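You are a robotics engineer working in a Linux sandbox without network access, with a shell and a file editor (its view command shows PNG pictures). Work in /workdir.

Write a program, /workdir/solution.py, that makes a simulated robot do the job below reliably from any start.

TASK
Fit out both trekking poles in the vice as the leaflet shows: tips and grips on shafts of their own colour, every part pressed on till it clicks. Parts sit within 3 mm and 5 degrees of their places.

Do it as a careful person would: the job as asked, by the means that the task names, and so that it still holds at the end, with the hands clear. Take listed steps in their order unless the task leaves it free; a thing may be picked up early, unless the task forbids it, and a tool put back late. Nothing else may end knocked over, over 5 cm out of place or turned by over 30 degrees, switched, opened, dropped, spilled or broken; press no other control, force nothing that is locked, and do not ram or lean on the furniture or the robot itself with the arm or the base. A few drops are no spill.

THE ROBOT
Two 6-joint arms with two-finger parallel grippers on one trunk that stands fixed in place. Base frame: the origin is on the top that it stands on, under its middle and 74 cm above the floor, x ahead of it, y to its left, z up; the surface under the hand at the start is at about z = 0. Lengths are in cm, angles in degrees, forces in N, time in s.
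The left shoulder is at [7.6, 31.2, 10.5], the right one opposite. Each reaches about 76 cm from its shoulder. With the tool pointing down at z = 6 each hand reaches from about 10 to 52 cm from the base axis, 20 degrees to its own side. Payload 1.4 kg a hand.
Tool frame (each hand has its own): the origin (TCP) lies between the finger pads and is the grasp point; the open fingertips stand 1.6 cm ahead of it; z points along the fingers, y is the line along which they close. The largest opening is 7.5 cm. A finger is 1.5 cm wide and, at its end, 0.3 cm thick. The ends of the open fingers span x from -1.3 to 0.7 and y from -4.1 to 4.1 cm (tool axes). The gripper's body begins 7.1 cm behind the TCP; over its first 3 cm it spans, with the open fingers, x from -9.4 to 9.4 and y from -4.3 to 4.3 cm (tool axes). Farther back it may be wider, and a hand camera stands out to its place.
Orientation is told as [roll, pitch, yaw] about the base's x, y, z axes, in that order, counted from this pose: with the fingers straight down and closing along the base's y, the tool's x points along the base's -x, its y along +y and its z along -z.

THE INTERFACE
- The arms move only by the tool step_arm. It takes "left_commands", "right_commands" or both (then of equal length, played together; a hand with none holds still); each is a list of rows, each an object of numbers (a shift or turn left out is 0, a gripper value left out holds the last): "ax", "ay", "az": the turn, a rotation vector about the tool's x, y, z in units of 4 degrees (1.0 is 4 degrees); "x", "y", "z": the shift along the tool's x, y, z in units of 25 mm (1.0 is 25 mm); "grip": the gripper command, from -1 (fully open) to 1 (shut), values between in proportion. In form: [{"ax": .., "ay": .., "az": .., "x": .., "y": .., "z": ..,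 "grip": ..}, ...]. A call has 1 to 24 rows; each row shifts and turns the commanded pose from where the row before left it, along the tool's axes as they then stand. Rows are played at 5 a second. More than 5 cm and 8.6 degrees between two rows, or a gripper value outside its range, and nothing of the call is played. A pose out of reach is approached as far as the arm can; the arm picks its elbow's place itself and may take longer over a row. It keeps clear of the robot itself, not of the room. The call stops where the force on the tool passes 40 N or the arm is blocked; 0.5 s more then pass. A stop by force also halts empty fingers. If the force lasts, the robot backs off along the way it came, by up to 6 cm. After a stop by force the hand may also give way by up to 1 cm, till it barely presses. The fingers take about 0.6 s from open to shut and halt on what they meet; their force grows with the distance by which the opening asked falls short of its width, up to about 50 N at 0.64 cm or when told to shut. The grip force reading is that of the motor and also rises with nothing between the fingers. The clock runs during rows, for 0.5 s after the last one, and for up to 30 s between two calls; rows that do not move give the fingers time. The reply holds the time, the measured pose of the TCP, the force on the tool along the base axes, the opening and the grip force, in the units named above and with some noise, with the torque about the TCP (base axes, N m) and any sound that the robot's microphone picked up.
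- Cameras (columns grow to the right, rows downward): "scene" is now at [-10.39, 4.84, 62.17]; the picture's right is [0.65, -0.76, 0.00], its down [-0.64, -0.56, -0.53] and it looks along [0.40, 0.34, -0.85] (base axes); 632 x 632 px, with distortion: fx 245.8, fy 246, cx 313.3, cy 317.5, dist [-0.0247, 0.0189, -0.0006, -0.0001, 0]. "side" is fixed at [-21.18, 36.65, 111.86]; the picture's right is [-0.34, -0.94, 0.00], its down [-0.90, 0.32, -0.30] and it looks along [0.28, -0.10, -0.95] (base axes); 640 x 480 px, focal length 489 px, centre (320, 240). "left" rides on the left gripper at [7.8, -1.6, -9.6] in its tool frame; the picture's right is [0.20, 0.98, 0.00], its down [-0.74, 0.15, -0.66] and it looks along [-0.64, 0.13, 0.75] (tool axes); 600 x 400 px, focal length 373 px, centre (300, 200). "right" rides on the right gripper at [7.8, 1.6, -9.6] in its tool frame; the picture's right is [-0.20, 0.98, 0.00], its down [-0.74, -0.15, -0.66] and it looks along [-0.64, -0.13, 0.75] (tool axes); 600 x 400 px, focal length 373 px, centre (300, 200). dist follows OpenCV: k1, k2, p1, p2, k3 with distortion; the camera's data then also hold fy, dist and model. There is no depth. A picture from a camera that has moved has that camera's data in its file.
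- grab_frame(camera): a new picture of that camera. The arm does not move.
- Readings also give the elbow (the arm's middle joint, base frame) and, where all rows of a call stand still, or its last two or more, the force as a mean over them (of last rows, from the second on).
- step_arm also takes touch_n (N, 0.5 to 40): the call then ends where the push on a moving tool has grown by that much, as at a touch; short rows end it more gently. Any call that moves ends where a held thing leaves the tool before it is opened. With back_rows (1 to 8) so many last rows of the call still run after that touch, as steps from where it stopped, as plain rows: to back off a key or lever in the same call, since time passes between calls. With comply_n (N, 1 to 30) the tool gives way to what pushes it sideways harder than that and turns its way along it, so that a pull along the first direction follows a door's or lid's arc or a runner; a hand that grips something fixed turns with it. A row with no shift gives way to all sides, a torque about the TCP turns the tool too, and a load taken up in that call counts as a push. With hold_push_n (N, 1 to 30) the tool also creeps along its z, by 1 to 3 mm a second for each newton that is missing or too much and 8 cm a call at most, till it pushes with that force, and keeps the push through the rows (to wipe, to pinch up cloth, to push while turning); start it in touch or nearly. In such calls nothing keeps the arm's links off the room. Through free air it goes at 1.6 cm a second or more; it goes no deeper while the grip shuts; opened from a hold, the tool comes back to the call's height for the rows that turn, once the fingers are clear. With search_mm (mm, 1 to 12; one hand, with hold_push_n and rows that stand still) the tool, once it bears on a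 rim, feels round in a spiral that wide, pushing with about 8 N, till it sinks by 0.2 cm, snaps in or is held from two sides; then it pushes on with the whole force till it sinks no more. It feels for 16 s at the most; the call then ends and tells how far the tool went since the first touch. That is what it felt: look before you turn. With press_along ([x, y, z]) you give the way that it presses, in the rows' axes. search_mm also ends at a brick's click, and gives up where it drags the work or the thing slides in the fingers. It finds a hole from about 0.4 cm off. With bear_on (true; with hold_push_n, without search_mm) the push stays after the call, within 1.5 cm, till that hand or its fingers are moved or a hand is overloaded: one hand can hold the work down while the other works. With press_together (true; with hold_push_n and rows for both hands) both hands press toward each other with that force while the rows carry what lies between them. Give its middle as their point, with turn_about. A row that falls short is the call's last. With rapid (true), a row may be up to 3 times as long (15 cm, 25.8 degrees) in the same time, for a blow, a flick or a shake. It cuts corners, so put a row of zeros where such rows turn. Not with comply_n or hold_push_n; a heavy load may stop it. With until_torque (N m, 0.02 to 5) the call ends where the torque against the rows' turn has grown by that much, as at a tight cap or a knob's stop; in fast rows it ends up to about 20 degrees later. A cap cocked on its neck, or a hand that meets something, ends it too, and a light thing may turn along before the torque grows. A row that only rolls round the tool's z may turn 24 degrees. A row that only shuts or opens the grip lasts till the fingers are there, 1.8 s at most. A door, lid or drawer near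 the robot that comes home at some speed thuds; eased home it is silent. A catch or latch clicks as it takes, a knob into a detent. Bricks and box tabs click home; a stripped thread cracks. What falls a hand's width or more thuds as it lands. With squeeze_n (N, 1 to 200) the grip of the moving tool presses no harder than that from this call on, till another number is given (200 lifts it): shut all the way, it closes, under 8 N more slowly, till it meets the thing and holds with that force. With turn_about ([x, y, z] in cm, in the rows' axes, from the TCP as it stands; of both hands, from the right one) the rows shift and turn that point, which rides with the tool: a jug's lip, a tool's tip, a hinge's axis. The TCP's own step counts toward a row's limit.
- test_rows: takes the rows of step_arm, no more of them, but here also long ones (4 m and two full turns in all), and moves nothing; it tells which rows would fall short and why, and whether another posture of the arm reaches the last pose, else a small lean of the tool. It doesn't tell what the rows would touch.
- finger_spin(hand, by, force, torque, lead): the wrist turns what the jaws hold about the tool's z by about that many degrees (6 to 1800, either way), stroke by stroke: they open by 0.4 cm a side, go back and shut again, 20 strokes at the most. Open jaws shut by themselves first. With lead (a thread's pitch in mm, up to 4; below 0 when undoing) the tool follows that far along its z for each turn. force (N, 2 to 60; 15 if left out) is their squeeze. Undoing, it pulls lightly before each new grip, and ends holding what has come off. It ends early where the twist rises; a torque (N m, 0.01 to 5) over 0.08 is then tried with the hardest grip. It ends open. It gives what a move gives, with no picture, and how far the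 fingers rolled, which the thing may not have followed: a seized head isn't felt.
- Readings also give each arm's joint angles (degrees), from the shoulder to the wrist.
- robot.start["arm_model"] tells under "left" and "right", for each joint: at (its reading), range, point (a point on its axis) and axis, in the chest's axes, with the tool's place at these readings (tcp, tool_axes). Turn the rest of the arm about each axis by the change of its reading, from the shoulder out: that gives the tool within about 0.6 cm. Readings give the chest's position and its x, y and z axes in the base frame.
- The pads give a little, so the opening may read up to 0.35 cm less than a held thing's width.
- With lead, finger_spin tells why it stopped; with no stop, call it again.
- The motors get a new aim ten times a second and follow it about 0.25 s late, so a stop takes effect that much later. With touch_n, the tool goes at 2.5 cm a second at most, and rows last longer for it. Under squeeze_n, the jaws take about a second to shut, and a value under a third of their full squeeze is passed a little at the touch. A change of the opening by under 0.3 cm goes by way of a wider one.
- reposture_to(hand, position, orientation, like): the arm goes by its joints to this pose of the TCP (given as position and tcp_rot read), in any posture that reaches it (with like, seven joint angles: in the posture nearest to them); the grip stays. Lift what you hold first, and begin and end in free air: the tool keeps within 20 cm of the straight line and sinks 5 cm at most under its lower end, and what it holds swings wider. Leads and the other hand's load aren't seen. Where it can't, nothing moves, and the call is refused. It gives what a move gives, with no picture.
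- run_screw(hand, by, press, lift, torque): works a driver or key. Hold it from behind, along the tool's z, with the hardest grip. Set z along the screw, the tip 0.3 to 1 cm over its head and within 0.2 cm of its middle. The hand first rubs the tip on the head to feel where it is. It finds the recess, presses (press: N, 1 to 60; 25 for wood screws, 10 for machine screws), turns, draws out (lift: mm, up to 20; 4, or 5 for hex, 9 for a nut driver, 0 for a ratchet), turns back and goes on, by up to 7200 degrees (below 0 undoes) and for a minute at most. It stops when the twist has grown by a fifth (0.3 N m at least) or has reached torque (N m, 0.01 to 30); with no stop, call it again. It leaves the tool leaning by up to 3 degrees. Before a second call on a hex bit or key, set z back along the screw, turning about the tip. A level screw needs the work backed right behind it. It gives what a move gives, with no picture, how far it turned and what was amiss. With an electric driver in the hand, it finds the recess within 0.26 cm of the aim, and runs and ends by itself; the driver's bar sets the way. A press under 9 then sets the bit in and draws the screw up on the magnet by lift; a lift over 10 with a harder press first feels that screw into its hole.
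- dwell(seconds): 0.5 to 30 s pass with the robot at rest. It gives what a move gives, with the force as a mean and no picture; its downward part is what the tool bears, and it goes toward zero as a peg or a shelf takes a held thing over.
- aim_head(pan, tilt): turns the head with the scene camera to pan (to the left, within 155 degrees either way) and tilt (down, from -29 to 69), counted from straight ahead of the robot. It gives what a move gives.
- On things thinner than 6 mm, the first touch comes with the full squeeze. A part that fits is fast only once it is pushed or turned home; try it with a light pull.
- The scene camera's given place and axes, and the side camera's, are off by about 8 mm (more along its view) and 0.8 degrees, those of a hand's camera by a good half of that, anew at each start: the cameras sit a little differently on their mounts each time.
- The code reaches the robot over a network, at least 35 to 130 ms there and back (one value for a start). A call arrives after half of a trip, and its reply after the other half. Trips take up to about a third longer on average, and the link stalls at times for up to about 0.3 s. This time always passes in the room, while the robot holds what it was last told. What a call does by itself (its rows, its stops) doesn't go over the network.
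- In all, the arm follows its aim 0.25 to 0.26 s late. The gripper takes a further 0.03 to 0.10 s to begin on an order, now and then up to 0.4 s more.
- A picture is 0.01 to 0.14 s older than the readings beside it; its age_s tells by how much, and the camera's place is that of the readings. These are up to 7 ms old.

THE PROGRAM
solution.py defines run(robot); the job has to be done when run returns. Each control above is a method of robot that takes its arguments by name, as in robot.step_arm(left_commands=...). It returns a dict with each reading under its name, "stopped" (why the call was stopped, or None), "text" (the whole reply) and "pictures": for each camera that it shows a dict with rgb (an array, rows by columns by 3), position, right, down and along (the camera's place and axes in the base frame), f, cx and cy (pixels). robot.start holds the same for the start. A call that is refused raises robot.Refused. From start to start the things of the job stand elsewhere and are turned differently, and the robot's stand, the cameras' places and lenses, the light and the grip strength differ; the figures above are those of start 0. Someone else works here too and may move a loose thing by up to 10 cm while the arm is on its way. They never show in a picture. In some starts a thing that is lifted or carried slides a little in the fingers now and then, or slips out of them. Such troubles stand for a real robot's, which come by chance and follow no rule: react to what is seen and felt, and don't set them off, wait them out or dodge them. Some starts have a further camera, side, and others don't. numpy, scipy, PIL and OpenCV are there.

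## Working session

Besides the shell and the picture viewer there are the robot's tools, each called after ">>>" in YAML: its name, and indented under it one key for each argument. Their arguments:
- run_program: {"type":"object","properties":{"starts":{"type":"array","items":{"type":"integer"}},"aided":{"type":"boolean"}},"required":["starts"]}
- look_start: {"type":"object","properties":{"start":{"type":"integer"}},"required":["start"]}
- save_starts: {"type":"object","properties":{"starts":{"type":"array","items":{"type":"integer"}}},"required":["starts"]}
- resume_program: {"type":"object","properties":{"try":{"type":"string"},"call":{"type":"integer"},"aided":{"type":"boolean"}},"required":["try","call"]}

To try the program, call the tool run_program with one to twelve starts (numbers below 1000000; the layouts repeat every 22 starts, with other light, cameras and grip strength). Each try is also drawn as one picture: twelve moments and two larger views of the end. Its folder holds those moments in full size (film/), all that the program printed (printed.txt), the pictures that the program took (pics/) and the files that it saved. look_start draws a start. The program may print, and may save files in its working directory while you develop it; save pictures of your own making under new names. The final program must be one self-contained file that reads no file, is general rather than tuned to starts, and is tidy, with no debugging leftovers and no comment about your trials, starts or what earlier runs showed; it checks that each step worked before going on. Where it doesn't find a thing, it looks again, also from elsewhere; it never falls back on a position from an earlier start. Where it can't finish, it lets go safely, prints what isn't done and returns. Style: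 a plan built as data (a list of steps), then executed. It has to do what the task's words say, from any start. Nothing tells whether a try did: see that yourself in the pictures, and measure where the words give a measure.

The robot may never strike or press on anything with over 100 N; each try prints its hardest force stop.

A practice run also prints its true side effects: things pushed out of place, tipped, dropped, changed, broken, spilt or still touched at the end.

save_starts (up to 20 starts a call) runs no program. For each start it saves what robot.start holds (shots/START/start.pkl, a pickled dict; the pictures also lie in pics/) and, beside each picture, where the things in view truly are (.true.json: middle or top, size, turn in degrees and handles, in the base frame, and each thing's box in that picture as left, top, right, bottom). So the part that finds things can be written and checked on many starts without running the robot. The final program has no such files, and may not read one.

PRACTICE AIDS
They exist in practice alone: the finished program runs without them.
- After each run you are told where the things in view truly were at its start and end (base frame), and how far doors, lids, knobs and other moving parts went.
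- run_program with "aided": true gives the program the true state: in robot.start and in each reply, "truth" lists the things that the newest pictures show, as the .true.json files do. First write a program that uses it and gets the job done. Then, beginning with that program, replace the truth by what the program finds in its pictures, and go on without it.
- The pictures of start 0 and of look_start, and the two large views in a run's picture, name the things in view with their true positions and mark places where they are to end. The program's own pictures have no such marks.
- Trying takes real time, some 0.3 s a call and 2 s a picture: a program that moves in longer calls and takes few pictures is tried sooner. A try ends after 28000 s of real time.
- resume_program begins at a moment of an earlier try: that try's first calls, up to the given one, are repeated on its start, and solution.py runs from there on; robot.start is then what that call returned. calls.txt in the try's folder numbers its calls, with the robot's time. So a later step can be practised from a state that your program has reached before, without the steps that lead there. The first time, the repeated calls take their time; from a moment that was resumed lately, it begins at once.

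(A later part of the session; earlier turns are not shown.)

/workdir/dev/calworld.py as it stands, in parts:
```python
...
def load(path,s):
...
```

```bash
cd /workdir && cat src/p6_arm.py src/p7_job.py; cat dev/dbg.py dev/y2.py dev/ld.py dev/ov.py
```

```text
# ---------------------------------------------------------------- moving the arm

class Arm:
    """One arm, steered in true poses."""

    def __init__(self, robot, side):
        self.robot, self.side, self.reply = robot, side, robot.start
        self.linkage = Linkage(side)
        self.mount = inverse(self.reading()) @ Picture(robot.start['pictures'][side]).given
        self.belief = Belief(self.linkage, self.reading(), self.mount)
        self.load = None

    def read(self, name):
        return self.reply[f'{self.side}_{name}']

    def reading(self):
        roll, pitch, yaw = self.read('tcp_rot')
        return shift(*self.read('position')) @ turn('z', yaw) @ turn('y', pitch) @ turn('x', roll) @ DOWN

    def photo(self):
        picture = Picture(self.robot.grab_frame(camera=self.side)['pictures'][self.side])
        self.belief.travel(picture.given @ inverse(self.mount), self.read('gripper_width'))
        return picture

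    def play(self, rows, **options):
        self.reply = self.robot.step_arm(**{self.side + '_commands': rows}, **options)
        self.belief.travel(self.reading(), self.read('gripper_width'))
        return self.reply['stopped']

    def rows(self, path):
        """The rows that lead through a list of joint angles."""
        poses = [self.linkage.links(q)[-1] for q in path]
        steps = [between(shift(), inverse(a) @ b) / spread(2.5, 2.5, 2.5, 4, 4, 4) for a, b in zip(poses, poses[1:])]
        return [dict(zip(('x', 'y', 'z', 'ax', 'ay', 'az'), map(float, step))) for step in steps]

    def sweep(self, q0, q1, pace):
        """Joint angles evenly from q0 to q1, at most pace cm or twice as many degrees apart."""
        poses = [self.linkage.links(q)[-1] for q in np.linspace(q0, q1, 7)]
        distance, angle = np.max([apart(a, b) for a, b in zip(poses, poses[1:])], 0) * 6
        return np.linspace(q0, q1, math.ceil(max(distance, angle / 2, 1e-3) / pace) + 1)

    def glide(self, goal, pace=2.4, **options):
        """Move the joints to the goal, starting and ending gently."""
        start = self.belief.q
        count = len(self.sweep(start, goal, pace))
        stops = np.linspace(start, goal, math.ceil(count / 23) + 1)
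        for a, b in zip(stops, stops[1:]):
            shares = (1 - np.cos(np.linspace(0, math.pi, math.ceil(count / (len(stops) - 1)) + 2))) / 2
            stopped = self.play(self.rows([a + (b - a) * s for s in shares]), **options)
            if stopped:
                raise Trouble(f'the arm was stopped: {stopped}')

    def line(self, tool, pace):
        """Joint angles along a straight line to a true pose."""
        start = self.belief.pose('tool')
        distance, angle = apart(start, tool)
        shares = np.linspace(0, 1, min(24, math.ceil(max(distance, angle / 2, 1e-3) / pace)) + 1)
        path = [self.belief.joints_for(nudge(start, between(start, tool) * s)) for s in shares[1:]]
        if any(q is None for q in path):
            raise Trouble('a pose is out of reach')
        return [self.belief.q] + path

    def slide(self, tool, pace=0.8):
        stopped = self.play(self.rows(self.line(tool, pace)))
        if stopped:
            raise Trouble(f'the arm was stopped: {stopped}')

    def open_to(self, width):
        self.play([{'grip': float(np.clip(1 - width / 3.75, -1, 1))}])

    def obstacles(self, but=()):
        """Points on everything that the arm must keep off."""
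        frames, belief = self.belief.frames(), self.belief
        return np.concatenate([moved(frames[thing.frame] @ thing.at, thing.shape.cloud)
                               for name, thing in belief.things.items()
                               if name not in but and thing.frame in frames and (thing.frame != 'part' or not self.load)])

    def room(self, q, cloud, opening=None):
        """The least gap between a cloud of points and the arm with what it holds."""
        if q is None:
            return -99
        body, frames = self.belief.body, self.belief.frames(q)
        tool = frames['tool']
        hand = body.finger_solids(tool, opening or self.belief.opening) + [(block, tool) for block in body.hand]
        hand += [(self.load, frames['part'])] if self.load else []
        near = np.r_[cloud[np.linalg.norm(cloud - tool[:3, 3], axis=1) < 22], moved(frames['column'], body.column.cloud)]
        gaps = [block.gap(moved(inverse(T), near)).min() for block, T in hand]
        return min(gaps + [getattr(body, n).gap(moved(inverse(frames[n]), cloud)).min() for n in ('upper', 'fore')])

    def raised(self, q, height):
        """Joint angles with the tool over the same spot, at least so high, leaning as little as it can."""
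        tool = self.linkage.links(q)[-1]
        if tool[2, 3] >= height:
            return q
        out = tool[:2, 3] - self.linkage.base[:2]
        spot = np.r_[self.linkage.base[:2] + unit(out) * max(np.linalg.norm(out), 13), height]
        tilt = math.degrees(math.asin(-tool[2, 0]))
        for lean in np.arange(tilt, 70, 3):
            lifted = self.linkage.joints(pointing(spot, bearing(-tool[:3, 0]), lean))
            if self.linkage.leeway(lifted) > 3:
                return lifted
        return q

    def route(self, start, goal):
        """The stops of a way from start to goal that keeps off everything, as low as that allows."""
        cloud, best = self.obstacles(), (-np.inf, None)
        ends = [(self.linkage.links(q)[-1], self.room(q, cloud)) for q in (start, goal)]

        def spare(q):
            tool = self.linkage.links(q)[-1]
            return self.room(q, cloud) - min([2.5] + [room - 0.3 + 0.08 * apart(end, tool)[0] for end, room in ends])

        for height in (0, 10, 13, 16, 19, 22, 25, 28, 31):
            stops = [start, self.raised(start, height), self.raised(goal, height), goal]
            least = min(spare(q) for a, b in zip(stops, stops[1:]) if a is not b for q in self.sweep(a, b, 1.5))
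            if least > best[0] + 0.1:
                best = least, stops
            if least >= 0:
                break
        if best[0] < -1.5:
            raise Trouble('there is no clear way')
        return best[1]

    def travel(self, goal):
        if goal is None:
            raise Trouble('a pose is out of reach')
        stops = self.route(self.belief.q, goal)
        for a, b in zip(stops, stops[1:]):
            if a is not b:
                self.glide(b)

    def allowed(self, *path):
        """Whether the robot would follow these joint angles, coming from high above."""
        stops = [self.belief.q, self.raised(self.belief.q, 22), self.raised(path[0], 22), path[0]]
        way = [q for a, b, n in zip(stops, stops[1:], (4, 9, 4)) for q in np.linspace(a, b, n, endpoint=False)]
        reply = self.robot.test_rows(**{self.side + '_commands': self.rows(way + list(path))})
        return 'short' not in reply['text']


# ---------------------------------------------------------------- the job

@dataclass
class Kind:
    """How a kind of part is held and where it goes."""
    stub: str      # the stub whose pile it joins
    entry: float   # the height of what it goes over
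    seat: float    # the height of its foot once it is home
    hold: float    # how far above its foot the pads take it
    width: float   # its width there


KINDS = {'tip': Kind('thin', 7.5, 5.8, 2.05, 1.6), 'basket': Kind('thin', 13.0, 6.95, 1.2, 5.0),
         'foot': Kind('thin', 13.0, 10.55, 2.3, 2.5), 'grip': Kind('thick', 7.5, 4.5, 5.8, 3.15),
         'cap': Kind('thick', 16.4, 15.5, 1.15, 3.5)}
PLAN = [f'{colour} {kind}' for kind in KINDS for colour in COLOURS]
PAD = shift(0.25, 0, -0.9)


def holding(kind, lean):
    """The tool's pose in the frame of a part that it holds."""
    return pointing((0, 0, KINDS[kind].hold), 0, lean) @ PAD


class Fitter:
    def __init__(self, robot):
        self.robot = robot
        scene = Picture(robot.start['pictures']['scene'])
        *vice, score = find(scene, scene.given, stencil('vice', ()), (5, 40, -45, 45), np.arange(-30, 31, 1.5))
        self.arm = Arm(robot, 'left' if vice[1] > 0 else 'right')
        self.belief = self.arm.belief
        self.belief.attach('vice', 'base', standing(*vice), spread(1.5, 1.5, 0, 0, 0, 2))
        y = vice[1]
        for name, area in (('leaflet', (28, 56, y - 25, y + 25)), ('red', (-5, 40, y + 18, y + 50)), ('blue', (-5, 40, y - 50, y - 18))):
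            *place, score = find(scene, scene.given, stencil(name, PEGS), area, np.arange(-60, 61, 4))
            self.belief.attach(name, 'base', standing(*place), spread(1.5, 1.5, 0, 0, 0, 5))

    def look(self, *frames):
        picture = self.arm.photo()
        return [self.belief.fit(picture, frame) for frame in frames]

    def facing(self, point):
        return bearing(point - self.arm.linkage.base)

    def viewpoint(self, target, lowest):
        """Joint angles from which the hand camera sees a point well, with the fingers well clear."""
        arm, cloud, found = self.arm, self.arm.obstacles(), []
        out = target - arm.linkage.base
        for z, lean, back, twist in grid(lowest + np.array([0, 2, 4, 7, 10]), (0, 10, 20, 30), (3, 6, 9, 13, 18), (0, 20)):
            spot = np.r_[target[:2] - unit(out[:2]) * min(back, np.hypot(*out[:2]) - 11), z]
            q = self.belief.joints_for(pointing(spot, bearing(out) + twist * arm.linkage.sign, lean))
            if arm.linkage.leeway(q) > 3:
                seen = moved(inverse(self.belief.frames(q)['camera']), target)
                found.append((np.linalg.norm(seen) + 40 * np.linalg.norm(seen[:2] / seen[2]), q))
        for _, q in sorted(found, key=lambda f: f[0]):
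            if arm.room(q, cloud) > 3 and arm.allowed(q):
                return q
        raise Trouble('there is no place to look from')

    def begin(self):
        arm = self.arm
        reading = arm.reading()
        arm.glide(arm.raised(self.belief.q, 17))
        spot = arm.linkage.base + unit((reading[:3, 3] - arm.linkage.base) * (1, 1, 0)) * 15 + 18 * UP
        arm.glide(arm.linkage.joints(pointing(spot, self.facing(spot), 12)))
        vice = self.belief.pose('vice')
        along = np.clip(moved(inverse(vice), arm.linkage.base)[1], -13, 13) - 7 * arm.linkage.sign
        arm.travel(self.viewpoint(moved(vice, (0, along, 4)), 13))
        for width in (5, 2.5, 7.5):
            arm.open_to(width)
            self.look('tool')
        self.look('vice')

    def place_pose(self, part, height, yaw, in_hand):
        colour, kind = part.split()
        stub = self.belief.pose(f'{colour} {KINDS[kind].stub} stub')[:3, 3]
        return shift(*stub[:2], height) @ turn('z', yaw) @ in_hand

    def pile(self, part):
        colour, kind = part.split()
        stub = KINDS[kind].stub
        return [f'{colour} {stub} stub'] + [f'{colour} {k}' for k in KINDS
                                            if KINDS[k].stub == stub and self.belief.things[f'{colour} {k}'].frame == 'vice']

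    def ranked(self, poses, cloud, opening):
        """The cost and the joint angles of tool poses, if the arm gets there with room to spare."""
        path = [self.belief.joints_for(T) for T in poses]
        leeway = min(map(self.arm.linkage.leeway, path))
        if leeway < 2:
            return np.inf, path
        room = min(self.arm.room(q, cloud, opening) for q in path)
        return np.inf if room < 0.3 else 10 * max(0, 2 - room) ** 2 + max(0, 6 - leeway), path

    def choose(self, part):
        """The lean of the hand, its yaw at the board and its yaw at the vice."""
        colour, kind = part.split()
        arm, spec = self.arm, KINDS[kind]
        source = self.belief.pose(part)[:3, 3]
        target = self.belief.pose(f'{colour} {spec.stub} stub')[:3, 3]
        around_source, around_target = arm.obstacles([part, f'{colour} board']), arm.obstacles([part] + self.pile(part))
        options = []
        for lean in range(-5, 36, 5):
            hand, takes, puts = holding(kind, lean), [], []
            for twist in range(-80, 81, 10):
                yaw = self.facing(source) + twist
                cost, path = self.ranked([shift(*source + up * UP) @ turn('z', yaw) @ hand for up in (3, 0)], around_source, spec.width + 2)
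                takes.append((cost + abs(twist) / 20, yaw, path))
                yaw = self.facing(target) + twist
                cost, path = self.ranked([self.place_pose(part, z, yaw, hand) for z in (spec.entry + 1.5, spec.seat - 0.5)], around_target, spec.width + 2)
                puts.append((cost + abs(twist) / 20, yaw, path))
            takes, puts = (sorted((o for o in found if o[0] < np.inf), key=lambda o: o[0]) for found in (takes, puts))
            if takes and puts:
                options.append((takes[0][0] + puts[0][0] + abs(lean) / 3, lean, takes, puts))
        for cost, lean, takes, puts in sorted(options, key=lambda o: o[0]):
            take, put = (next((yaw for _, yaw, path in found[:5] if arm.allowed(*path)), None) for found in (takes, puts))
            if take is not None and put is not None:
                return lean, take, put
        raise Trouble('the hand cannot get at it')

    def steer(self, goal, frames, within, tries=4):
        """Go to a pose that the pictures keep correcting."""
        for _ in range(tries):
            self.arm.slide(goal())
            self.look(*frames)
            distance, angle = apart(self.belief.pose('tool'), goal())
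            if distance < within and angle < 10 * within:
                return

    def pick(self, part):
        colour, kind = part.split()
        arm, belief, spec = self.arm, self.belief, KINDS[kind]
        thing = belief.things[part]
        arm.travel(self.viewpoint((belief.pose(part)[:3, 3] + belief.pose(colour)[:3, 3]) / 2, 17))
        self.look(colour)
        lean, take, put = self.choose(part)
        grasp = lambda up: shift(*belief.pose(part)[:3, 3] + up * UP) @ turn('z', take) @ holding(kind, lean)
        arm.open_to(spec.width + (4 if kind == 'grip' else 2))
        above = 3 if kind == 'grip' else thing.shape.top - spec.hold + 1.5
        arm.travel(belief.joints_for(grasp(above)))
        self.look(colour)
        self.steer(lambda: grasp(1), [colour], 0.2)
        self.steer(lambda: grasp(0), [colour], 0.15)
        in_hand = inverse(belief.pose('tool')) @ shift(*belief.pose(part)[:3, 3]) @ turn('z', take)
        arm.open_to(0)
        in_hand[1, 3] = 0
        belief.attach('part', 'tool', in_hand, spread(0.15, 0.05, 0.15, 1, 2, 0))
        thing.frame, thing.at = 'part', shift()
        arm.load = Block('robot', thing.shape.cloud)
        arm.slide(shift(z=3) @ belief.pose('tool'), 0.5)
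        belief.loosen(belief.SLOTS[colour], spread(0.2, 0.2, 0, 0, 0, 1))
        self.look('part', colour)
        return put

    def place(self, part, yaw):
        arm, belief, spec = self.arm, self.belief, KINDS[part.split()[1]]
        goal = lambda z: self.place_pose(part, z, yaw, inverse(belief.pose('part')) @ belief.pose('tool'))
        arm.travel(belief.joints_for(goal(spec.entry + 1.5)))
        belief.loosen(belief.SLOTS['part'], spread(0.2, 0.02, 0.2, 0.5, 3, 0))
        self.look('part', 'vice')
        self.steer(lambda: goal(spec.entry + 0.4), ['part', 'vice'], 0.1)
        if spec.entry > spec.seat + 4:
            self.steer(lambda: goal(spec.seat + 3), ['part', 'vice'], 0.1)
        self.press(goal, spec)
        arm.open_to(spec.width + 2)
        thing = belief.things[part]
        belief.attach('part', 'vice', inverse(belief.pose('vice')) @ belief.pose('part'), spread(0.1, 0.1, 0.3, 1, 1, 0))
        arm.load = None
        self.look('vice', 'part')
        arm.slide(shift(z=1.5) @ belief.pose('tool'))
        self.look('vice', 'part')
        thing.frame, thing.at = 'vice', shift(0, STUBS[part.split()[0], spec.stub], spec.seat)

    def press(self, goal, spec):
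        arm = self.arm
        arm.play(arm.rows(arm.line(goal(spec.seat + 0.3), 0.2)), touch_n=12)
        for _ in range(12):
            if 'snap' in str(arm.reply.get('heard')):
                return
            if arm.read('force')[2] > 30:
                break
            arm.play(arm.rows(arm.line(shift(z=-0.2) @ self.belief.pose('tool'), 0.1)))
        raise Trouble('it did not click')


# ================= dev harness
import pickle, time
np.set_printoptions(precision=2, suppress=True, linewidth=200)
LOG = open('log.txt', 'w'); SHOTS = []; TRUTH = {}; KEEP = True
def log(*a):
    print(*a, file=LOG); LOG.flush()
SEEN = {}
def watch(truth, n):
    TRUTH['all'] = truth
    for t in truth:
        if 'board' in t['name'] or 'leaflet' in t['name']:
            old = SEEN.get(t['name']); new = np.r_[t['centre'][:2], t['yaw']]
            if old is not None and np.abs((new - old) * [1, 1, .2]).max() > 0.35: log('MOVED', t['name'], old, new, 'call', n)
            if old is None or np.abs((new - old) * [1, 1, .2]).max() > 0.35: SEEN[t['name']] = new
class Spy:
    def __init__(s, robot): s._r = robot; s.start = robot.start; s.Refused = robot.Refused; s.n = 0
    def __getattr__(s, name):
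        def call(**kw):
            r = getattr(s._r, name)(**kw); s.n += 1
            if r.get('truth'): watch(r['truth'], s.n)
            if name == 'step_arm':
                h = 'left' if 'left_commands' in kw else 'right'; rows = kw[h + '_commands']
                opt = {k: v for k, v in kw.items() if 'commands' not in k}
                extra = {k: v for k, v in r.items() if not k.startswith(('left_', 'right_', 'chest', 'head', 'left j', 'right j')) and k not in ('text', 'truth', 'pictures', 'clock') and v}
                log(f"  #{s.n} t={r['clock']:.0f} {len(rows)} rows", opt or '', 'grip %.2f' % rows[0]['grip'] if 'grip' in rows[0] else '', np.array(r[h + '_position']), 'F', np.array(r[h + '_force']), 'w', r[h + '_gripper_width'], r[h + '_finger_force'], extra or '')
            elif name == 'test_rows':
                if 'short' in r['text']: log('  refused:', r['text'][-150:])
            return r
        return call
def wrap_method(cls, name, after=None):
    old = getattr(cls, name)
    def new(self, *a, **k):
        if after is None: log(name, *[x for x in a if isinstance(x, (str, int, float))])
        try: out = old(self, *a, **k)
        except Trouble as t:
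            log('TROUBLE in', name, t); raise
        if after: after(self, out, *a, **k)
        return out
    setattr(cls, name, new)
_fit = Belief.fit
def fit(self, picture, frame, *a, **k):
    f0 = self.frames(); m = _fit(self, picture, frame, *a, **k); f1 = self.frames()
    if frame == 'tool': d = self.x[self.SLOTS['camera']]
    elif frame == 'part': d = between(inverse(f0['tool']) @ f0['part'], inverse(f1['tool']) @ f1['part'])
    else: d = between(f0['tool'], f0[frame] @ inverse(f1[frame]) @ f1['tool'])
    e = self.edges(picture, frame)
    good = np.zeros(0, bool)
    if len(e['uv']):
        off, q = picture.locate(e, 2); good = (q > .3) & (abs(off) < 1.8)
    if not SHOTS or SHOTS[-1]['id'] is not picture.given:
        SHOTS.append(dict(id=picture.given, jpg=picture.jpg, shot=picture.meta, marks=[], truth=TRUTH.get('all'), opening=self.opening, things={n: (t.frame, t.at) for n, t in self.things.items()}))
    SHOTS[-1]['marks'].append((frame, e['uv'], good)); SHOTS[-1]['frames'] = f1
    log(f'    pic{len(SHOTS) - 1} {frame:5s}', np.r_[d[:3], np.degrees(d[3:])], f"{'ok' if m else 'FAILED'} {good.mean() if len(good) else 0:.2f} n={len(good)}", {str(k): round(float(v), 1) for k, v in m.items() if v < .45} or '')
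    return m
Belief.fit = fit
_pinit = Picture.__init__
def pinit(self, shot):
    _pinit(self, shot); self.jpg = cv2.imencode('.png', shot['rgb'])[1]; self.meta = {k: v for k, v in shot.items() if k != 'rgb'}
Picture.__init__ = pinit
def true_near(name, p):
    c = [t for t in TRUTH.get('all') or () if name in t['name']]
    return min(c, key=lambda t: np.linalg.norm(np.array(t['centre']) - p)) if c else None
def report(f, part):
    T = f.belief.pose(part); p = moved(T, f.belief.things[part].shape.middle); kind = part.split()[1]
    t = true_near({'grip': 'pole grip'}.get(kind, kind), p)
    log('    BELIEF', part, p, 'foot %.2f' % T[2, 3], 'tilt %.1f' % math.degrees(math.acos(min(1, T[2, 2]))), 'TRUE', t and (t['centre'], t['tilt'], t['foot_top_z']))
def dump():
    pickle.dump(SHOTS, open('shots.pkl', 'wb'))
wrap_method(Fitter, 'choose', lambda s, out, part: log('choose', part, np.array(out), 'twists', out[1] - s.facing(s.belief.pose(part)[:3, 3])))
for n in ('begin', 'pick', 'place', 'press'): wrap_method(Fitter, n)
wrap_method(Arm, 'route', lambda s, out, *a: log('route', np.array([s.linkage.links(q)[-1][2, 3] for q in out])))

def run(robot):
    robot = Spy(robot)
    try:
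        f = Fitter(robot); arm, B = f.arm, f.belief
        f.begin()
        for part in PLAN:
            yaw = f.pick(part); report(f, part)
            if arm.read('gripper_width') < KINDS[part.split()[1]].width - 0.6: raise Trouble('empty')
            f.place(part, yaw); report(f, part)
        arm.glide(arm.raised(B.q, 24))
    except Trouble as t:
        print('trouble', part, t); f.look('part'); report(f, part)
    finally:
        dump()
import glob,pickle,sys,time,os
for f in sorted(glob.glob('/workdir/src/p*.py')): exec(compile(open(f).read(),f,'exec'))
np.set_printoptions(precision=2,suppress=True,linewidth=200)
def reading_of(r,h):
    a=r[h+'_tcp_rot']; return shift(*r[h+'_position'])@turn('z',a[2])@turn('y',a[1])@turn('x',a[0])@DOWN
import sys,pickle,numpy as np,cv2
S=pickle.load(open(sys.argv[1]+'/shots.pkl','rb')); idx=eval(sys.argv[2]); cols=int(sys.argv[3]); w=int(sys.argv[4]); marks=len(sys.argv)<6
ims=[]
for i in idx:
    if i>=len(S): break
    s=S[i]; im=cv2.imdecode(s['jpg'],1)
    im=cv2.resize(im,None,fx=2,fy=2,interpolation=cv2.INTER_CUBIC)
    if marks:
      for fr,uv,good in s['marks']:
        for (u,v),g in zip(uv,good): cv2.circle(im,(int(u*32-8),int(v*32-8)),24,(0,255,0) if g else (255,0,255),-1,cv2.LINE_AA,4)
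    im=cv2.resize(np.ascontiguousarray(im[::-1,::-1]),(w,w*2//3),interpolation=cv2.INTER_AREA)
    cv2.putText(im,f"{i}",(4,16),0,0.6,(255,255,0),2); ims.append(im)
while len(ims)%cols: ims.append(ims[0]*0)
cv2.imwrite('/workdir/dev/m0.png',np.vstack([np.hstack(ims[i:i+cols]) for i in range(0,len(ims),cols)])[...,::-1])
```

View /workdir/start0/pics/000_scene.png

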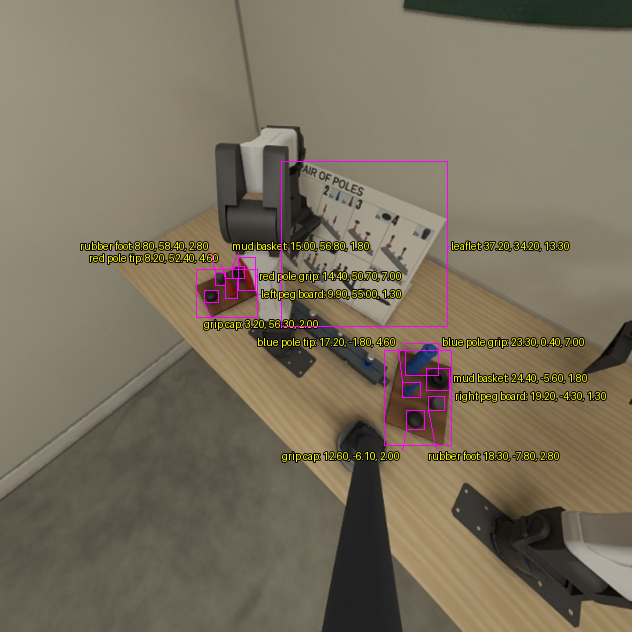

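```bash
cd /workdir && ls runs runs/012_start0 runs/012_start14 runs/011_start2 && python3 -c "
import pickle,numpy as np
np.set_printoptions(precision=1,suppress=True,linewidth=200)
L=pickle.load(open('dev/layouts.pkl','rb'))
print(type(L)); 
for k in range(22): print(k, L[k])
"; cat dev/t_self.py; cat dev/x4.py dev/x3.py
```

```text
runs:
002_start1
004_start1
005_start1
006_start16
006_start2
006_start7
006_start8
007_start0
008_start0
009_start0
010_start0
011_start2
012_start0
012_start1
012_start14
012_start3

runs/011_start2:
calls.txt
film
film.png
log.txt
pics
printed.txt
shots.pkl
solution.py

runs/012_start0:
calls.txt
film
film.png
log.txt
pics
printed.txt
shots.pkl
solution.py

runs/012_start14:
calls.txt
film
film.png
log.txt
pics
printed.txt
shots.pkl
solution.py
<class 'dict'>
0 {'vice': array([16. , 23. , -2.5]), 'red': array([  9.9,  55. , -15. ]), 'blue': array([19.2, -4.3, 20. ]), 'leaflet': array([37.2, 34.2,  4. ])}
1 {'vice': array([ 13.5, -16. ,   0.5]), 'red': array([18.1, 12. ,  4. ]), 'blue': array([ 24.5, -47. ,   0. ]), 'leaflet': array([43.9, -7.2,  7. ])}
2 {'vice': array([16.5, 22. , -2.5]), 'red': array([ 7.7, 51.6, 23. ]), 'blue': array([21.3, -7.5, -1. ]), 'leaflet': array([42.8, 31.8, -7. ])}
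3 {'vice': array([ 15.5, -15.5,   0.5]), 'red': array([19. , 16.2,  7. ]), 'blue': array([ 11.9, -48.3,   1. ]), 'leaflet': array([ 39.8, -29. , -17. ])}
4 {'vice': array([16. , 23.5, -1. ]), 'red': array([ 8.7, 50.4, -4. ]), 'blue': array([ 23.5, -11. ,   6. ]), 'leaflet': array([39.8, 23. , -1. ])}
5 {'vice': array([ 16. , -18. ,   0.5]), 'red': array([ 23.4,   7.8, -33. ]), 'blue': array([ 13.7, -51.8,   6. ]), 'leaflet': array([ 41.6, -29.6,  16. ])}
6 {'vice': array([ 14.5, -16.5,   0.5]), 'red': array([25.8, 14.2, 18. ]), 'blue': array([ 16.9, -47.5,  14. ]), 'leaflet': array([ 42.5, -18.5,   5. ])}
7 {'vice': array([ 15.5, -16.5,   0.5]), 'red': array([ 26.2,  10.9, -17. ]), 'blue': array([ 11.3, -50. , -20. ]), 'leaflet': array([ 40.1, -29.3,  -9. ])}
8 {'vice': array([15. , 23. , -2.5]), 'red': array([ 7.8, 51.6, 14. ]), 'blue': array([ 20.3, -11.3,   6. ]), 'leaflet': array([ 45.8,  24.8, -10. ])}
9 {'vice': array([14.5, 21. , -1. ]), 'red': array([11.3, 57.2, 18. ]), 'blue': array([ 23.5,  -8.6, -35. ]), 'leaflet': array([38.4, 29.1, -9. ])}
10 {'vice': array([16.5, 23.5, -1. ]), 'red': array([ 4.5, 48.4, 28. ]), 'blue': array([18.7, -9.6, 22. ]), 'leaflet': array([37.2, 33.8,  7. ])}
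11 {'vice': array([15.5, 22. , -2.5]), 'red': array([ 6.1, 53.9, 29. ]), 'blue': array([17.2, -8.4, -3. ]), 'leaflet': array([43.6, 13.2,  1. ])}
12 {'vice': array([15.5, 23. , -1. ]), 'red': array([ 8.6, 56.1, 19. ]), 'blue': array([ 16.3, -11. ,   1. ]), 'leaflet': array([ 40.8,  21.5, -15. ])}
13 {'vice': array([14.5, 23. ,  0.5]), 'red': array([ 8.8, 52.5, 18. ]), 'blue': array([19.3, -8.9, -8. ]), 'leaflet': array([ 43.6,  35.7, -15. ])}
14 {'vice': array([ 17.5, -26.5,   2. ]), 'red': array([17.6,  3.2, 18. ]), 'blue': array([  4.2, -57.5,  -4. ]), 'leaflet': array([ 42.3, -37.6, -16. ])}
15 {'vice': array([ 17. , -18. ,   0.5]), 'red': array([23.1, 16.7, -8. ]), 'blue': array([  4.5, -49.3,   9. ]), 'leaflet': array([ 39., -28.,   9.])}
16 {'vice': array([ 15.5, -16.5,  -1. ]), 'red': array([14.3, 11.1,  3. ]), 'blue': array([  4.7, -48.8, -16. ]), 'leaflet': array([40.1, -8.1,  3. ])}
17 {'vice': array([ 15. , -16.5,   0.5]), 'red': array([ 15.8,  13.6, -10. ]), 'blue': array([ 10.5, -50.5,  -4. ]), 'leaflet': array([ 39.5, -21.1,   7. ])}
18 {'vice': array([ 16.5, -17.5,   0.5]), 'red': array([ 13.1,  13.3, -10. ]), 'blue': array([ 11.8, -49.9,  10. ]), 'leaflet': array([41.8, -7.6, -9. ])}
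19 {'vice': array([16. , 23. , -2.5]), 'red': array([ 5.1, 51.7, 14. ]), 'blue': array([22.5, -8.5, -3. ]), 'leaflet': array([ 44.5,  31.9, -17. ])}
20 {'vice': array([ 15.5, -27.5,   0.5]), 'red': array([ 23.6,   5.9, -15. ]), 'blue': array([  3.6, -56.7,   3. ]), 'leaflet': array([ 39.9, -33.2,   8. ])}
21 {'vice': array([ 17. , -16. ,   0.5]), 'red': array([26.6, 11.5, 14. ]), 'blue': array([  6.9, -47.9,   6. ]), 'leaflet': array([ 38.7, -24.4,   9. ])}
exec(open('dev/ld.py').read())
import re
out=pickle.load(open('runs/010_start0/self.pkl','rb'))
L=Linkage('left'); body=Body(1); T={}
for gv,az,z,lean,yaw,m in out:
    if not m: continue
    k=re.search(r'\(row (\d+): ([^;]*);',m); row=int(k.group(1))
    if row<=4 or 'body' not in k.group(2): continue
    r=18-(row-4.5)*.5
    tool=pointing(moved(shift(*L.base)@turn('z',az),(r,0,z)),az+yaw,lean); q=L.joints(tool); col,up=L.links(q)[:2]
    hand=body.finger_solids(tool,3.75*(1-gv))+[(b,tool) for b in body.hand]
    cloud=moved(col,body.column.cloud)
    g=[b.gap(moved(inverse(U),cloud)).min() for b,U in hand]
    T.setdefault((gv,az,lean,z),{})[yaw]=f'{min(g):4.1f}'+'ffffffrmsc'[int(np.argmin(g))]
Y=range(-90,91,15)
print(' '*22,' '.join(f'{y:4d} ' for y in Y))
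for k in sorted(T):
    if k[2] in (0,10): print(f'{str(k):22s}',' '.join(T[k].get(y,'  -  ') for y in Y))

def run(robot):
    g = Rig(robot); s = 'left'; b = base_of(s); out = []
    g.line('left', [20, 42, 16.5])
    g.joint('left', np.array([24, 30, 18.5]), tool(0, 15))
    q0 = ik(s, *g.pose(s))
    for gv in (-1, 0.4):
      g.grip(s, gv)
      for az in (0, 90):
        for z in (2.5, 4, 7, 8.5, 10, 12):
            for lean in (-20, -10, 0, 10):
                if (az or gv > 0) and lean: continue
                for yaw in (-90, -75, -60, -45, -30, -15, 0, 15, 30, 45, 60, 75, 90):
                    R = tool(az + yaw, lean)
                    q1 = ik(s, b + rz(az) @ [21, 0, z], R)
                    if margin(q1) < 0: continue
                    poses = [fk(s, q0 + (q1 - q0) * t) for t in np.linspace(0, 1, 4)] + [(b + rz(az) @ [r, 0, z], R) for r in np.arange(18, 7.9, -0.5)]
                    t = robot.test_rows(left_commands=g.rows(poses))
                    out.append((gv, az, z, lean, yaw, t.get('left hand would fall short')))
    pickle.dump(out, open('self.pkl', 'wb'))

def run(robot):
    g = Rig(robot)
    try:
        g.line('left', [20, 42, 16.5])
        g.joint('left', np.array([22, 25, 18.5]), tool(-18, 15))
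        g.joint('left', np.array([32, 0, 26.0]), tool(-49, 40))
        g.joint('right', np.array([23, -21, 27.0]), tool(50, 50))
        for q6, q5, gv in ((0, 90, -1), (90, 90, -1), (-90, 90, -1), (-90, 90, 0.3), (0, 130, 0.3), (90, 130, 0.3), (0, 58, 0.3), (0, 58, -1)):
            g.joint('left', *fk('left', np.array([47, 8, 100, -18, q5, q6])), fix=0)
            g.grip('left', gv)
            g.snap('right', f'{q6} {q5}')
    finally:
        g.save()
```

```bash
cd /workdir && cut -c1-200 runs/011_start2/log.txt | head -90
```

```text
begin
  #1 t=3 4 rows   [30.66 29.81 16.84] F [-0.9 -0.1 -1.9] w 7.48 0.1 
  #2 t=5 7 rows   [21.05 29.91 18.11] F [ 0.1 -0.3  1.3] w 7.48 0.0 
viewpoint 13
route [np.float64(18.1), np.float64(18.1), np.float64(13.3), np.float64(13.3)]
  #4 t=9 10 rows   [14.96 23.24 13.29] F [0.6 0.9 1.4] w 7.48 0.1 
  #5 t=10 1 rows  grip -0.33 [14.96 23.2  13.27] F [-0.7  0.7 -1. ] w 5.0 0.1 
    pic0 tool  [ 0.21  0.3  -0.52 -0.15  0.   -0.01] ok 0.94 n=97 
  #7 t=11 1 rows  grip 0.33 [14.94 23.12 13.25] F [0.1 0.7 0.7] w 2.5 0.1 
    pic1 tool  [ 0.21  0.31 -0.53 -0.14  0.01  0.  ] ok 0.99 n=102 
  #9 t=12 1 rows  grip -1.00 [14.98 23.17 13.24] F [ 0.   0.3 -0.2] w 7.52 0.0 
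    pic2 tool  [ 0.22  0.31 -0.55 -0.13  0.02  0.03] ok 0.90 n=94 
    pic3 vice  [ 0.49 -2.1   0.23 -0.46 -2.69 -1.97] ok 0.73 n=410 
pick blue tip
viewpoint 17
route [np.float64(13.3), np.float64(31.0), np.float64(31.0), np.float64(17.2)]
  #13 t=19 10 rows   [16.26 22.17 31.03] F [-0.1  0.1  1.9] w 7.52 0.1 
  #14 t=22 11 rows   [16.17  5.53 30.92] F [ 0.8  2.4 -3.2] w 7.52 0.1 
  #15 t=24 8 rows   [16.18  5.53 17.25] F [ 0.9 -3.4  1.7] w 7.52 0.0 
    pic4 blue  [ 1.09 -0.51 -0.13  0.29 -0.12 -2.19] ok 0.90 n=490 
choose blue tip [   5.   -147.38  -49.61] twists -80.0
  #19 t=31 1 rows  grip 0.04 [16.17  5.55 17.27] F [ 0.8 -1.2 -0.2] w 3.63 0.1 
route [np.float64(17.3), np.float64(17.3), np.float64(11.1), np.float64(11.1)]
  #20 t=36 19 rows   [20.32 -4.02 11.01] F [-0.5  1.6 -1.1] w 3.63 0.0 
    pic5 blue  [-0.26  0.08  0.04  0.1  -0.27  0.02] ok 0.72 n=478 {'blue foot': 0.3}
  #22 t=39 8 rows   [20.59 -4.29  5.47] F [ 0.7 -2.7  0.8] w 3.63 0.1 
    pic6 blue  [-0.05 -0.01  0.08 -0.09 -0.05 -0.02] ok 0.76 n=559 {'blue foot': 0.1}
  #24 t=40 1 rows   [20.68 -4.22  5.38] F [ 0.2 -2.1  0.6] w 3.63 0.0 
    pic7 blue  [ 0.03 -0.01  0.03 -0.04  0.02 -0.02] ok 0.77 n=562 {'blue foot': 0.1}
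  #26 t=42 2 rows   [20.74 -4.09  4.27] F [ 0.4 -1.   1.3] w 3.63 0.1 
    pic8 blue  [-0.02 -0.02  0.01 -0.05 -0.03  0.01] ok 0.76 n=522 
  #28 t=43 1 rows   [20.71 -4.16  4.21] F [-1.5  1.5 -1.6] w 3.63 0.2 
    pic9 blue  [ 0.01  0.01 -0.01 -0.02 -0.03 -0.  ] ok 0.74 n=518 
  #30 t=45 1 rows  grip 1.00 [20.71 -4.14  4.35] F [-1.4  1.6  0.1] w 1.52 50.6 
  #31 t=46 6 rows   [20.71 -4.2   7.08] F [-0.1  2.2 -1.4] w 1.52 50.3 
    pic10 part  [0. 0. 0. 0. 0. 0.] FAILED 0.22 n=156 
    pic10 blue  [ 0.07  0.04 -0.02  0.03  0.    0.12] ok 0.73 n=375 {'blue foot': 0.4}
    BELIEF blue tip [20.72 -5.05  7.39] foot 3.81 tilt 0.2 TRUE ([20.4, -4.6, 7.3], 0, [3.7, 10.9])
route [np.float64(7.1), np.float64(7.1), np.float64(11.9), np.float64(11.9)]
  #33 t=54 23 rows   [15.82 18.85 12.11] F [ 0.5  0.2 -0.4] w 1.52 50.5 
    pic11 part  [0. 0. 0. 0. 0. 0.] FAILED 0.28 n=156 
    pic11 vice  [-0.01  0.04  0.03  0.02  0.05 -0.08] ok 0.81 n=326 
    BELIEF blue tip [16.4  18.   12.86] foot 9.28 tilt 0.2 TRUE ([16.2, 18.4, 12.7], 1, [9.1, 16.3])
  #35 t=56 2 rows   [15.61 19.   10.67] F [ 0.5 -0.9 -0.5] w 1.52 51.3 
    pic12 part  [0. 0. 0. 0. 0. 0.] FAILED 0.28 n=156 
    pic12 vice  [ 0.03  0.    0.02  0.03  0.02 -0.01] ok 0.79 n=354 
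  #37 t=57 1 rows   [15.65 18.88 10.6 ] F [0.7 0.1 0.5] w 1.52 51.1 
    pic13 part  [0. 0. 0. 0. 0. 0.] FAILED 0.28 n=155 
    pic13 vice  [ 0.03  0.04  0.    0.03 -0.01  0.15] ok 0.77 n=351 
    BELIEF blue tip [16.26 18.06 11.36] foot 7.78 tilt 0.3 TRUE ([16.1, 18.5, 11.2], 0, [7.6, 14.8])
  #39 t=60 5 rows   [15.62 18.88 10.29] F [ 0.3 -0.1  0.4] w 1.52 50.7 
    pic14 part  [0. 0. 0. 0. 0. 0.] FAILED 0.30 n=155 
    pic14 vice  [-0.01 -0.01  0.01  0.02  0.03  0.  ] ok 0.78 n=352 
    BELIEF blue tip [16.23 18.05 11.05] foot 7.47 tilt 0.3 TRUE ([16.0, 18.5, 10.9], 0, [7.3, 14.5])
  #41 t=62 5 rows   [15.54 18.92 10.03] F [0.6 0.1 1.4] w 1.52 51.0 
    pic15 part  [0. 0. 0. 0. 0. 0.] FAILED 0.30 n=155 
    pic15 vice  [-0.02  0.01 -0.    0.02  0.03  0.01] ok 0.81 n=355 
    BELIEF blue tip [16.18 18.1  10.78] foot 7.20 tilt 0.3 TRUE ([16.0, 18.5, 10.6], 0, [7.0, 14.3])
  #43 t=64 5 rows   [15.57 18.91  9.82] F [0.5 0.3 5.7] w 1.52 50.8 
    pic16 part  [0. 0. 0. 0. 0. 0.] FAILED 0.31 n=153 
    pic16 vice  [ 0.01 -0.01  0.   -0.   -0.01  0.02] ok 0.81 n=360 
    BELIEF blue tip [16.17 18.11 10.59] foot 7.01 tilt 0.3 TRUE ([16.0, 18.5, 10.4], 0, [6.8, 14.1])
  #45 t=67 5 rows   [15.57 18.95  9.46] F [ 0.  -0.7  5.1] w 1.52 51.1 
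    pic17 part  [0. 0. 0. 0. 0. 0.] FAILED 0.28 n=148 
    pic17 vice  [-0.02 -0.03  0.01 -0.    0.04 -0.09] ok 0.80 n=360 
    BELIEF blue tip [16.19 18.11 10.24] foot 6.66 tilt 0.2 TRUE ([16.0, 18.5, 10.1], 0, [6.5, 13.7])
  #47 t=69 5 rows   [15.58 18.93  9.28] F [ 0.2 -0.4  9.2] w 1.52 51.3 
    pic18 part  [0. 0. 0. 0. 0. 0.] FAILED 0.26 n=147 
    pic18 vice  [ 0.02  0.01  0.    0.   -0.    0.02] ok 0.79 n=361 
    BELIEF blue tip [16.18 18.1  10.07] foot 6.49 tilt 0.2 TRUE ([16.0, 18.5, 9.9], 0, [6.3, 13.5])
  #49 t=71 5 rows   [15.55 18.96  9.01] F [-0.7 -1.4 12.6] w 1.52 50.7 
    pic19 part  [0. 0. 0. 0. 0. 0.] FAILED 0.28 n=147 
    pic19 vice  [ 0.01 -0.02  0.02 -0.02  0.02 -0.03] ok 0.79 n=366 
    BELIEF blue tip [16.19 18.11  9.8 ] foot 6.22 tilt 0.1 TRUE ([16.0, 18.5, 9.7], 1, [6.1, 13.3])
  #51 t=74 5 rows   [15.51 18.9   8.72] F [ 0.2  0.2 16.3] w 1.52 51.1 {'heard': 'snap'}
    pic20 part  [0. 0. 0. 0. 0. 0.] FAILED 0.25 n=148 
    pic20 vice  [ 0.04  0.03  0.01 -0.01 -0.02  0.13] ok 0.79 n=369 
    BELIEF blue tip [16.17 18.1   9.52] foot 5.94 tilt 0.2 TRUE ([16.0, 18.5, 9.4], 1, [5.8, 13.0])
  #53 t=76 5 rows   [15.49 18.91  8.6 ] F [-0.7 -0.6 19.6] w 1.52 51.1 
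    pic21 part  [0. 0. 0. 0. 0. 0.] FAILED 0.24 n=147 
    pic21 vice  [ 0.04 -0.02  0.06 -0.14 -0.06  0.09] ok 0.78 n=373 
    BELIEF blue tip [16.17 18.1   9.45] foot 5.87 tilt 0.3 TRUE ([16.0, 18.5, 9.4], 1, [5.7, 13.0])
  #55 t=78 5 rows   [15.36 19.05  8.4 ] F [ 0.8  0.  25.6] w 1.52 51.1 
    pic22 part  [0. 0. 0. 0. 0. 0.] FAILED 0.22 n=148 
    pic22 vice  [ 0.  0.  0. -0. -0. -0.] FAILED 0.13 n=378 
    BELIEF blue tip [16.05 18.24  9.24] foot 5.66 tilt 0.1 TRUE ([16.0, 18.5, 9.4], 1, [5.7, 13.0])
  #57 t=81 5 rows   [15.37 19.11  8.33] F [ 0.8 -1.3 36.9] w 1.52 51.1 
    pic23 part  [0. 0. 0. 0. 0. 0.] FAILED 0.24 n=148 
    pic23 vice  [ 0.  0.  0. -0. -0. -0.] FAILED 0.12 n=377 
    BELIEF blue tip [16.05 18.27  9.18] foot 5.60 tilt 0.2 TRUE ([15.9, 18.5, 9.4], 1, [5.7, 13.0])
```

```bash
cd /workdir && grep -n "^pick\|^place\|pic.* part" runs/011_start2/log.txt | awk '{print $1,$2,$3,$4}' | tr '\n' ';' | cut -c1-1800; python3 dev/ov.py runs/011_start2 "[3,4,6,10,13,20]" 3 600 nomarks
```

```text
14:pick blue tip ;36: pic10 part [0.;41: pic11 part [0.;45: pic12 part [0.;48: pic13 part [0.;52: pic14 part [0.;56: pic15 part [0.;60: pic16 part [0.;64: pic17 part [0.;68: pic18 part [0.;72: pic19 part [0.;76: pic20 part [0.;80: pic21 part [0.;84: pic22 part [0.;88: pic23 part [0.;116: pic24 part [0.;120: pic25 part [;122:pick blue basket ;148: pic33 part [-0.04;155: pic34 part [;159: pic35 part [;163: pic36 part [;167: pic37 part [;171: pic38 part [;175: pic39 part [;179: pic40 part [;183: pic41 part [-0.;187: pic42 part [;191: pic43 part [0.;195: pic44 part [;199: pic45 part [;203: pic46 part [;207: pic47 part [-0.;211: pic48 part [-0.;239: pic49 part [;243: pic50 part [-0.02;245:pick blue foot ;263: pic56 part [-0.;268: pic57 part [-0.07;272: pic58 part [;275: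 pic59 part [;278: pic60 part [;281: pic61 part [;285: pic62 part [;289: pic63 part [;293: pic64 part [-0.01;297: pic65 part [-0.;301: pic66 part [;305: pic67 part [;309: pic68 part [;313: pic69 part [;317: pic70 part [;321: pic71 part [;325: pic72 part [;329: pic73 part [;333: pic74 part [;361: pic75 part [-0.43;365: pic76 part [-0.03;367:pick blue grip ;387: pic82 part [-0.05;392: pic83 part [-0.02;396: pic84 part [;399: pic85 part [;403: pic86 part [0.01;407: pic87 part [0.;411: pic88 part [0.;415: pic89 part [-0.;419: pic90 part [-0.;423: pic91 part [-0.;427: pic92 part [0.;431: pic93 part [0.;435: pic94 part [0.;439: pic95 part [0.;443: pic96 part [0.;447: pic97 part [0.;451: pic98 part [0.;455: pic99 part [0.;483: pic100 part [;487: pic101 part [;489:pick blue cap ;513: pic109 part [-0.04;520: pic110 part [-0.01;524: pic111 part [-0.02;528: pic112 part [-0.01;532: pic113 part [-0.;536: pic114 part [;540: pic115 part [-0.03;544: pic116 part [-0.02;548: pic117 part [-0.01;552: pic118 part [-0.01;556: pic11
```

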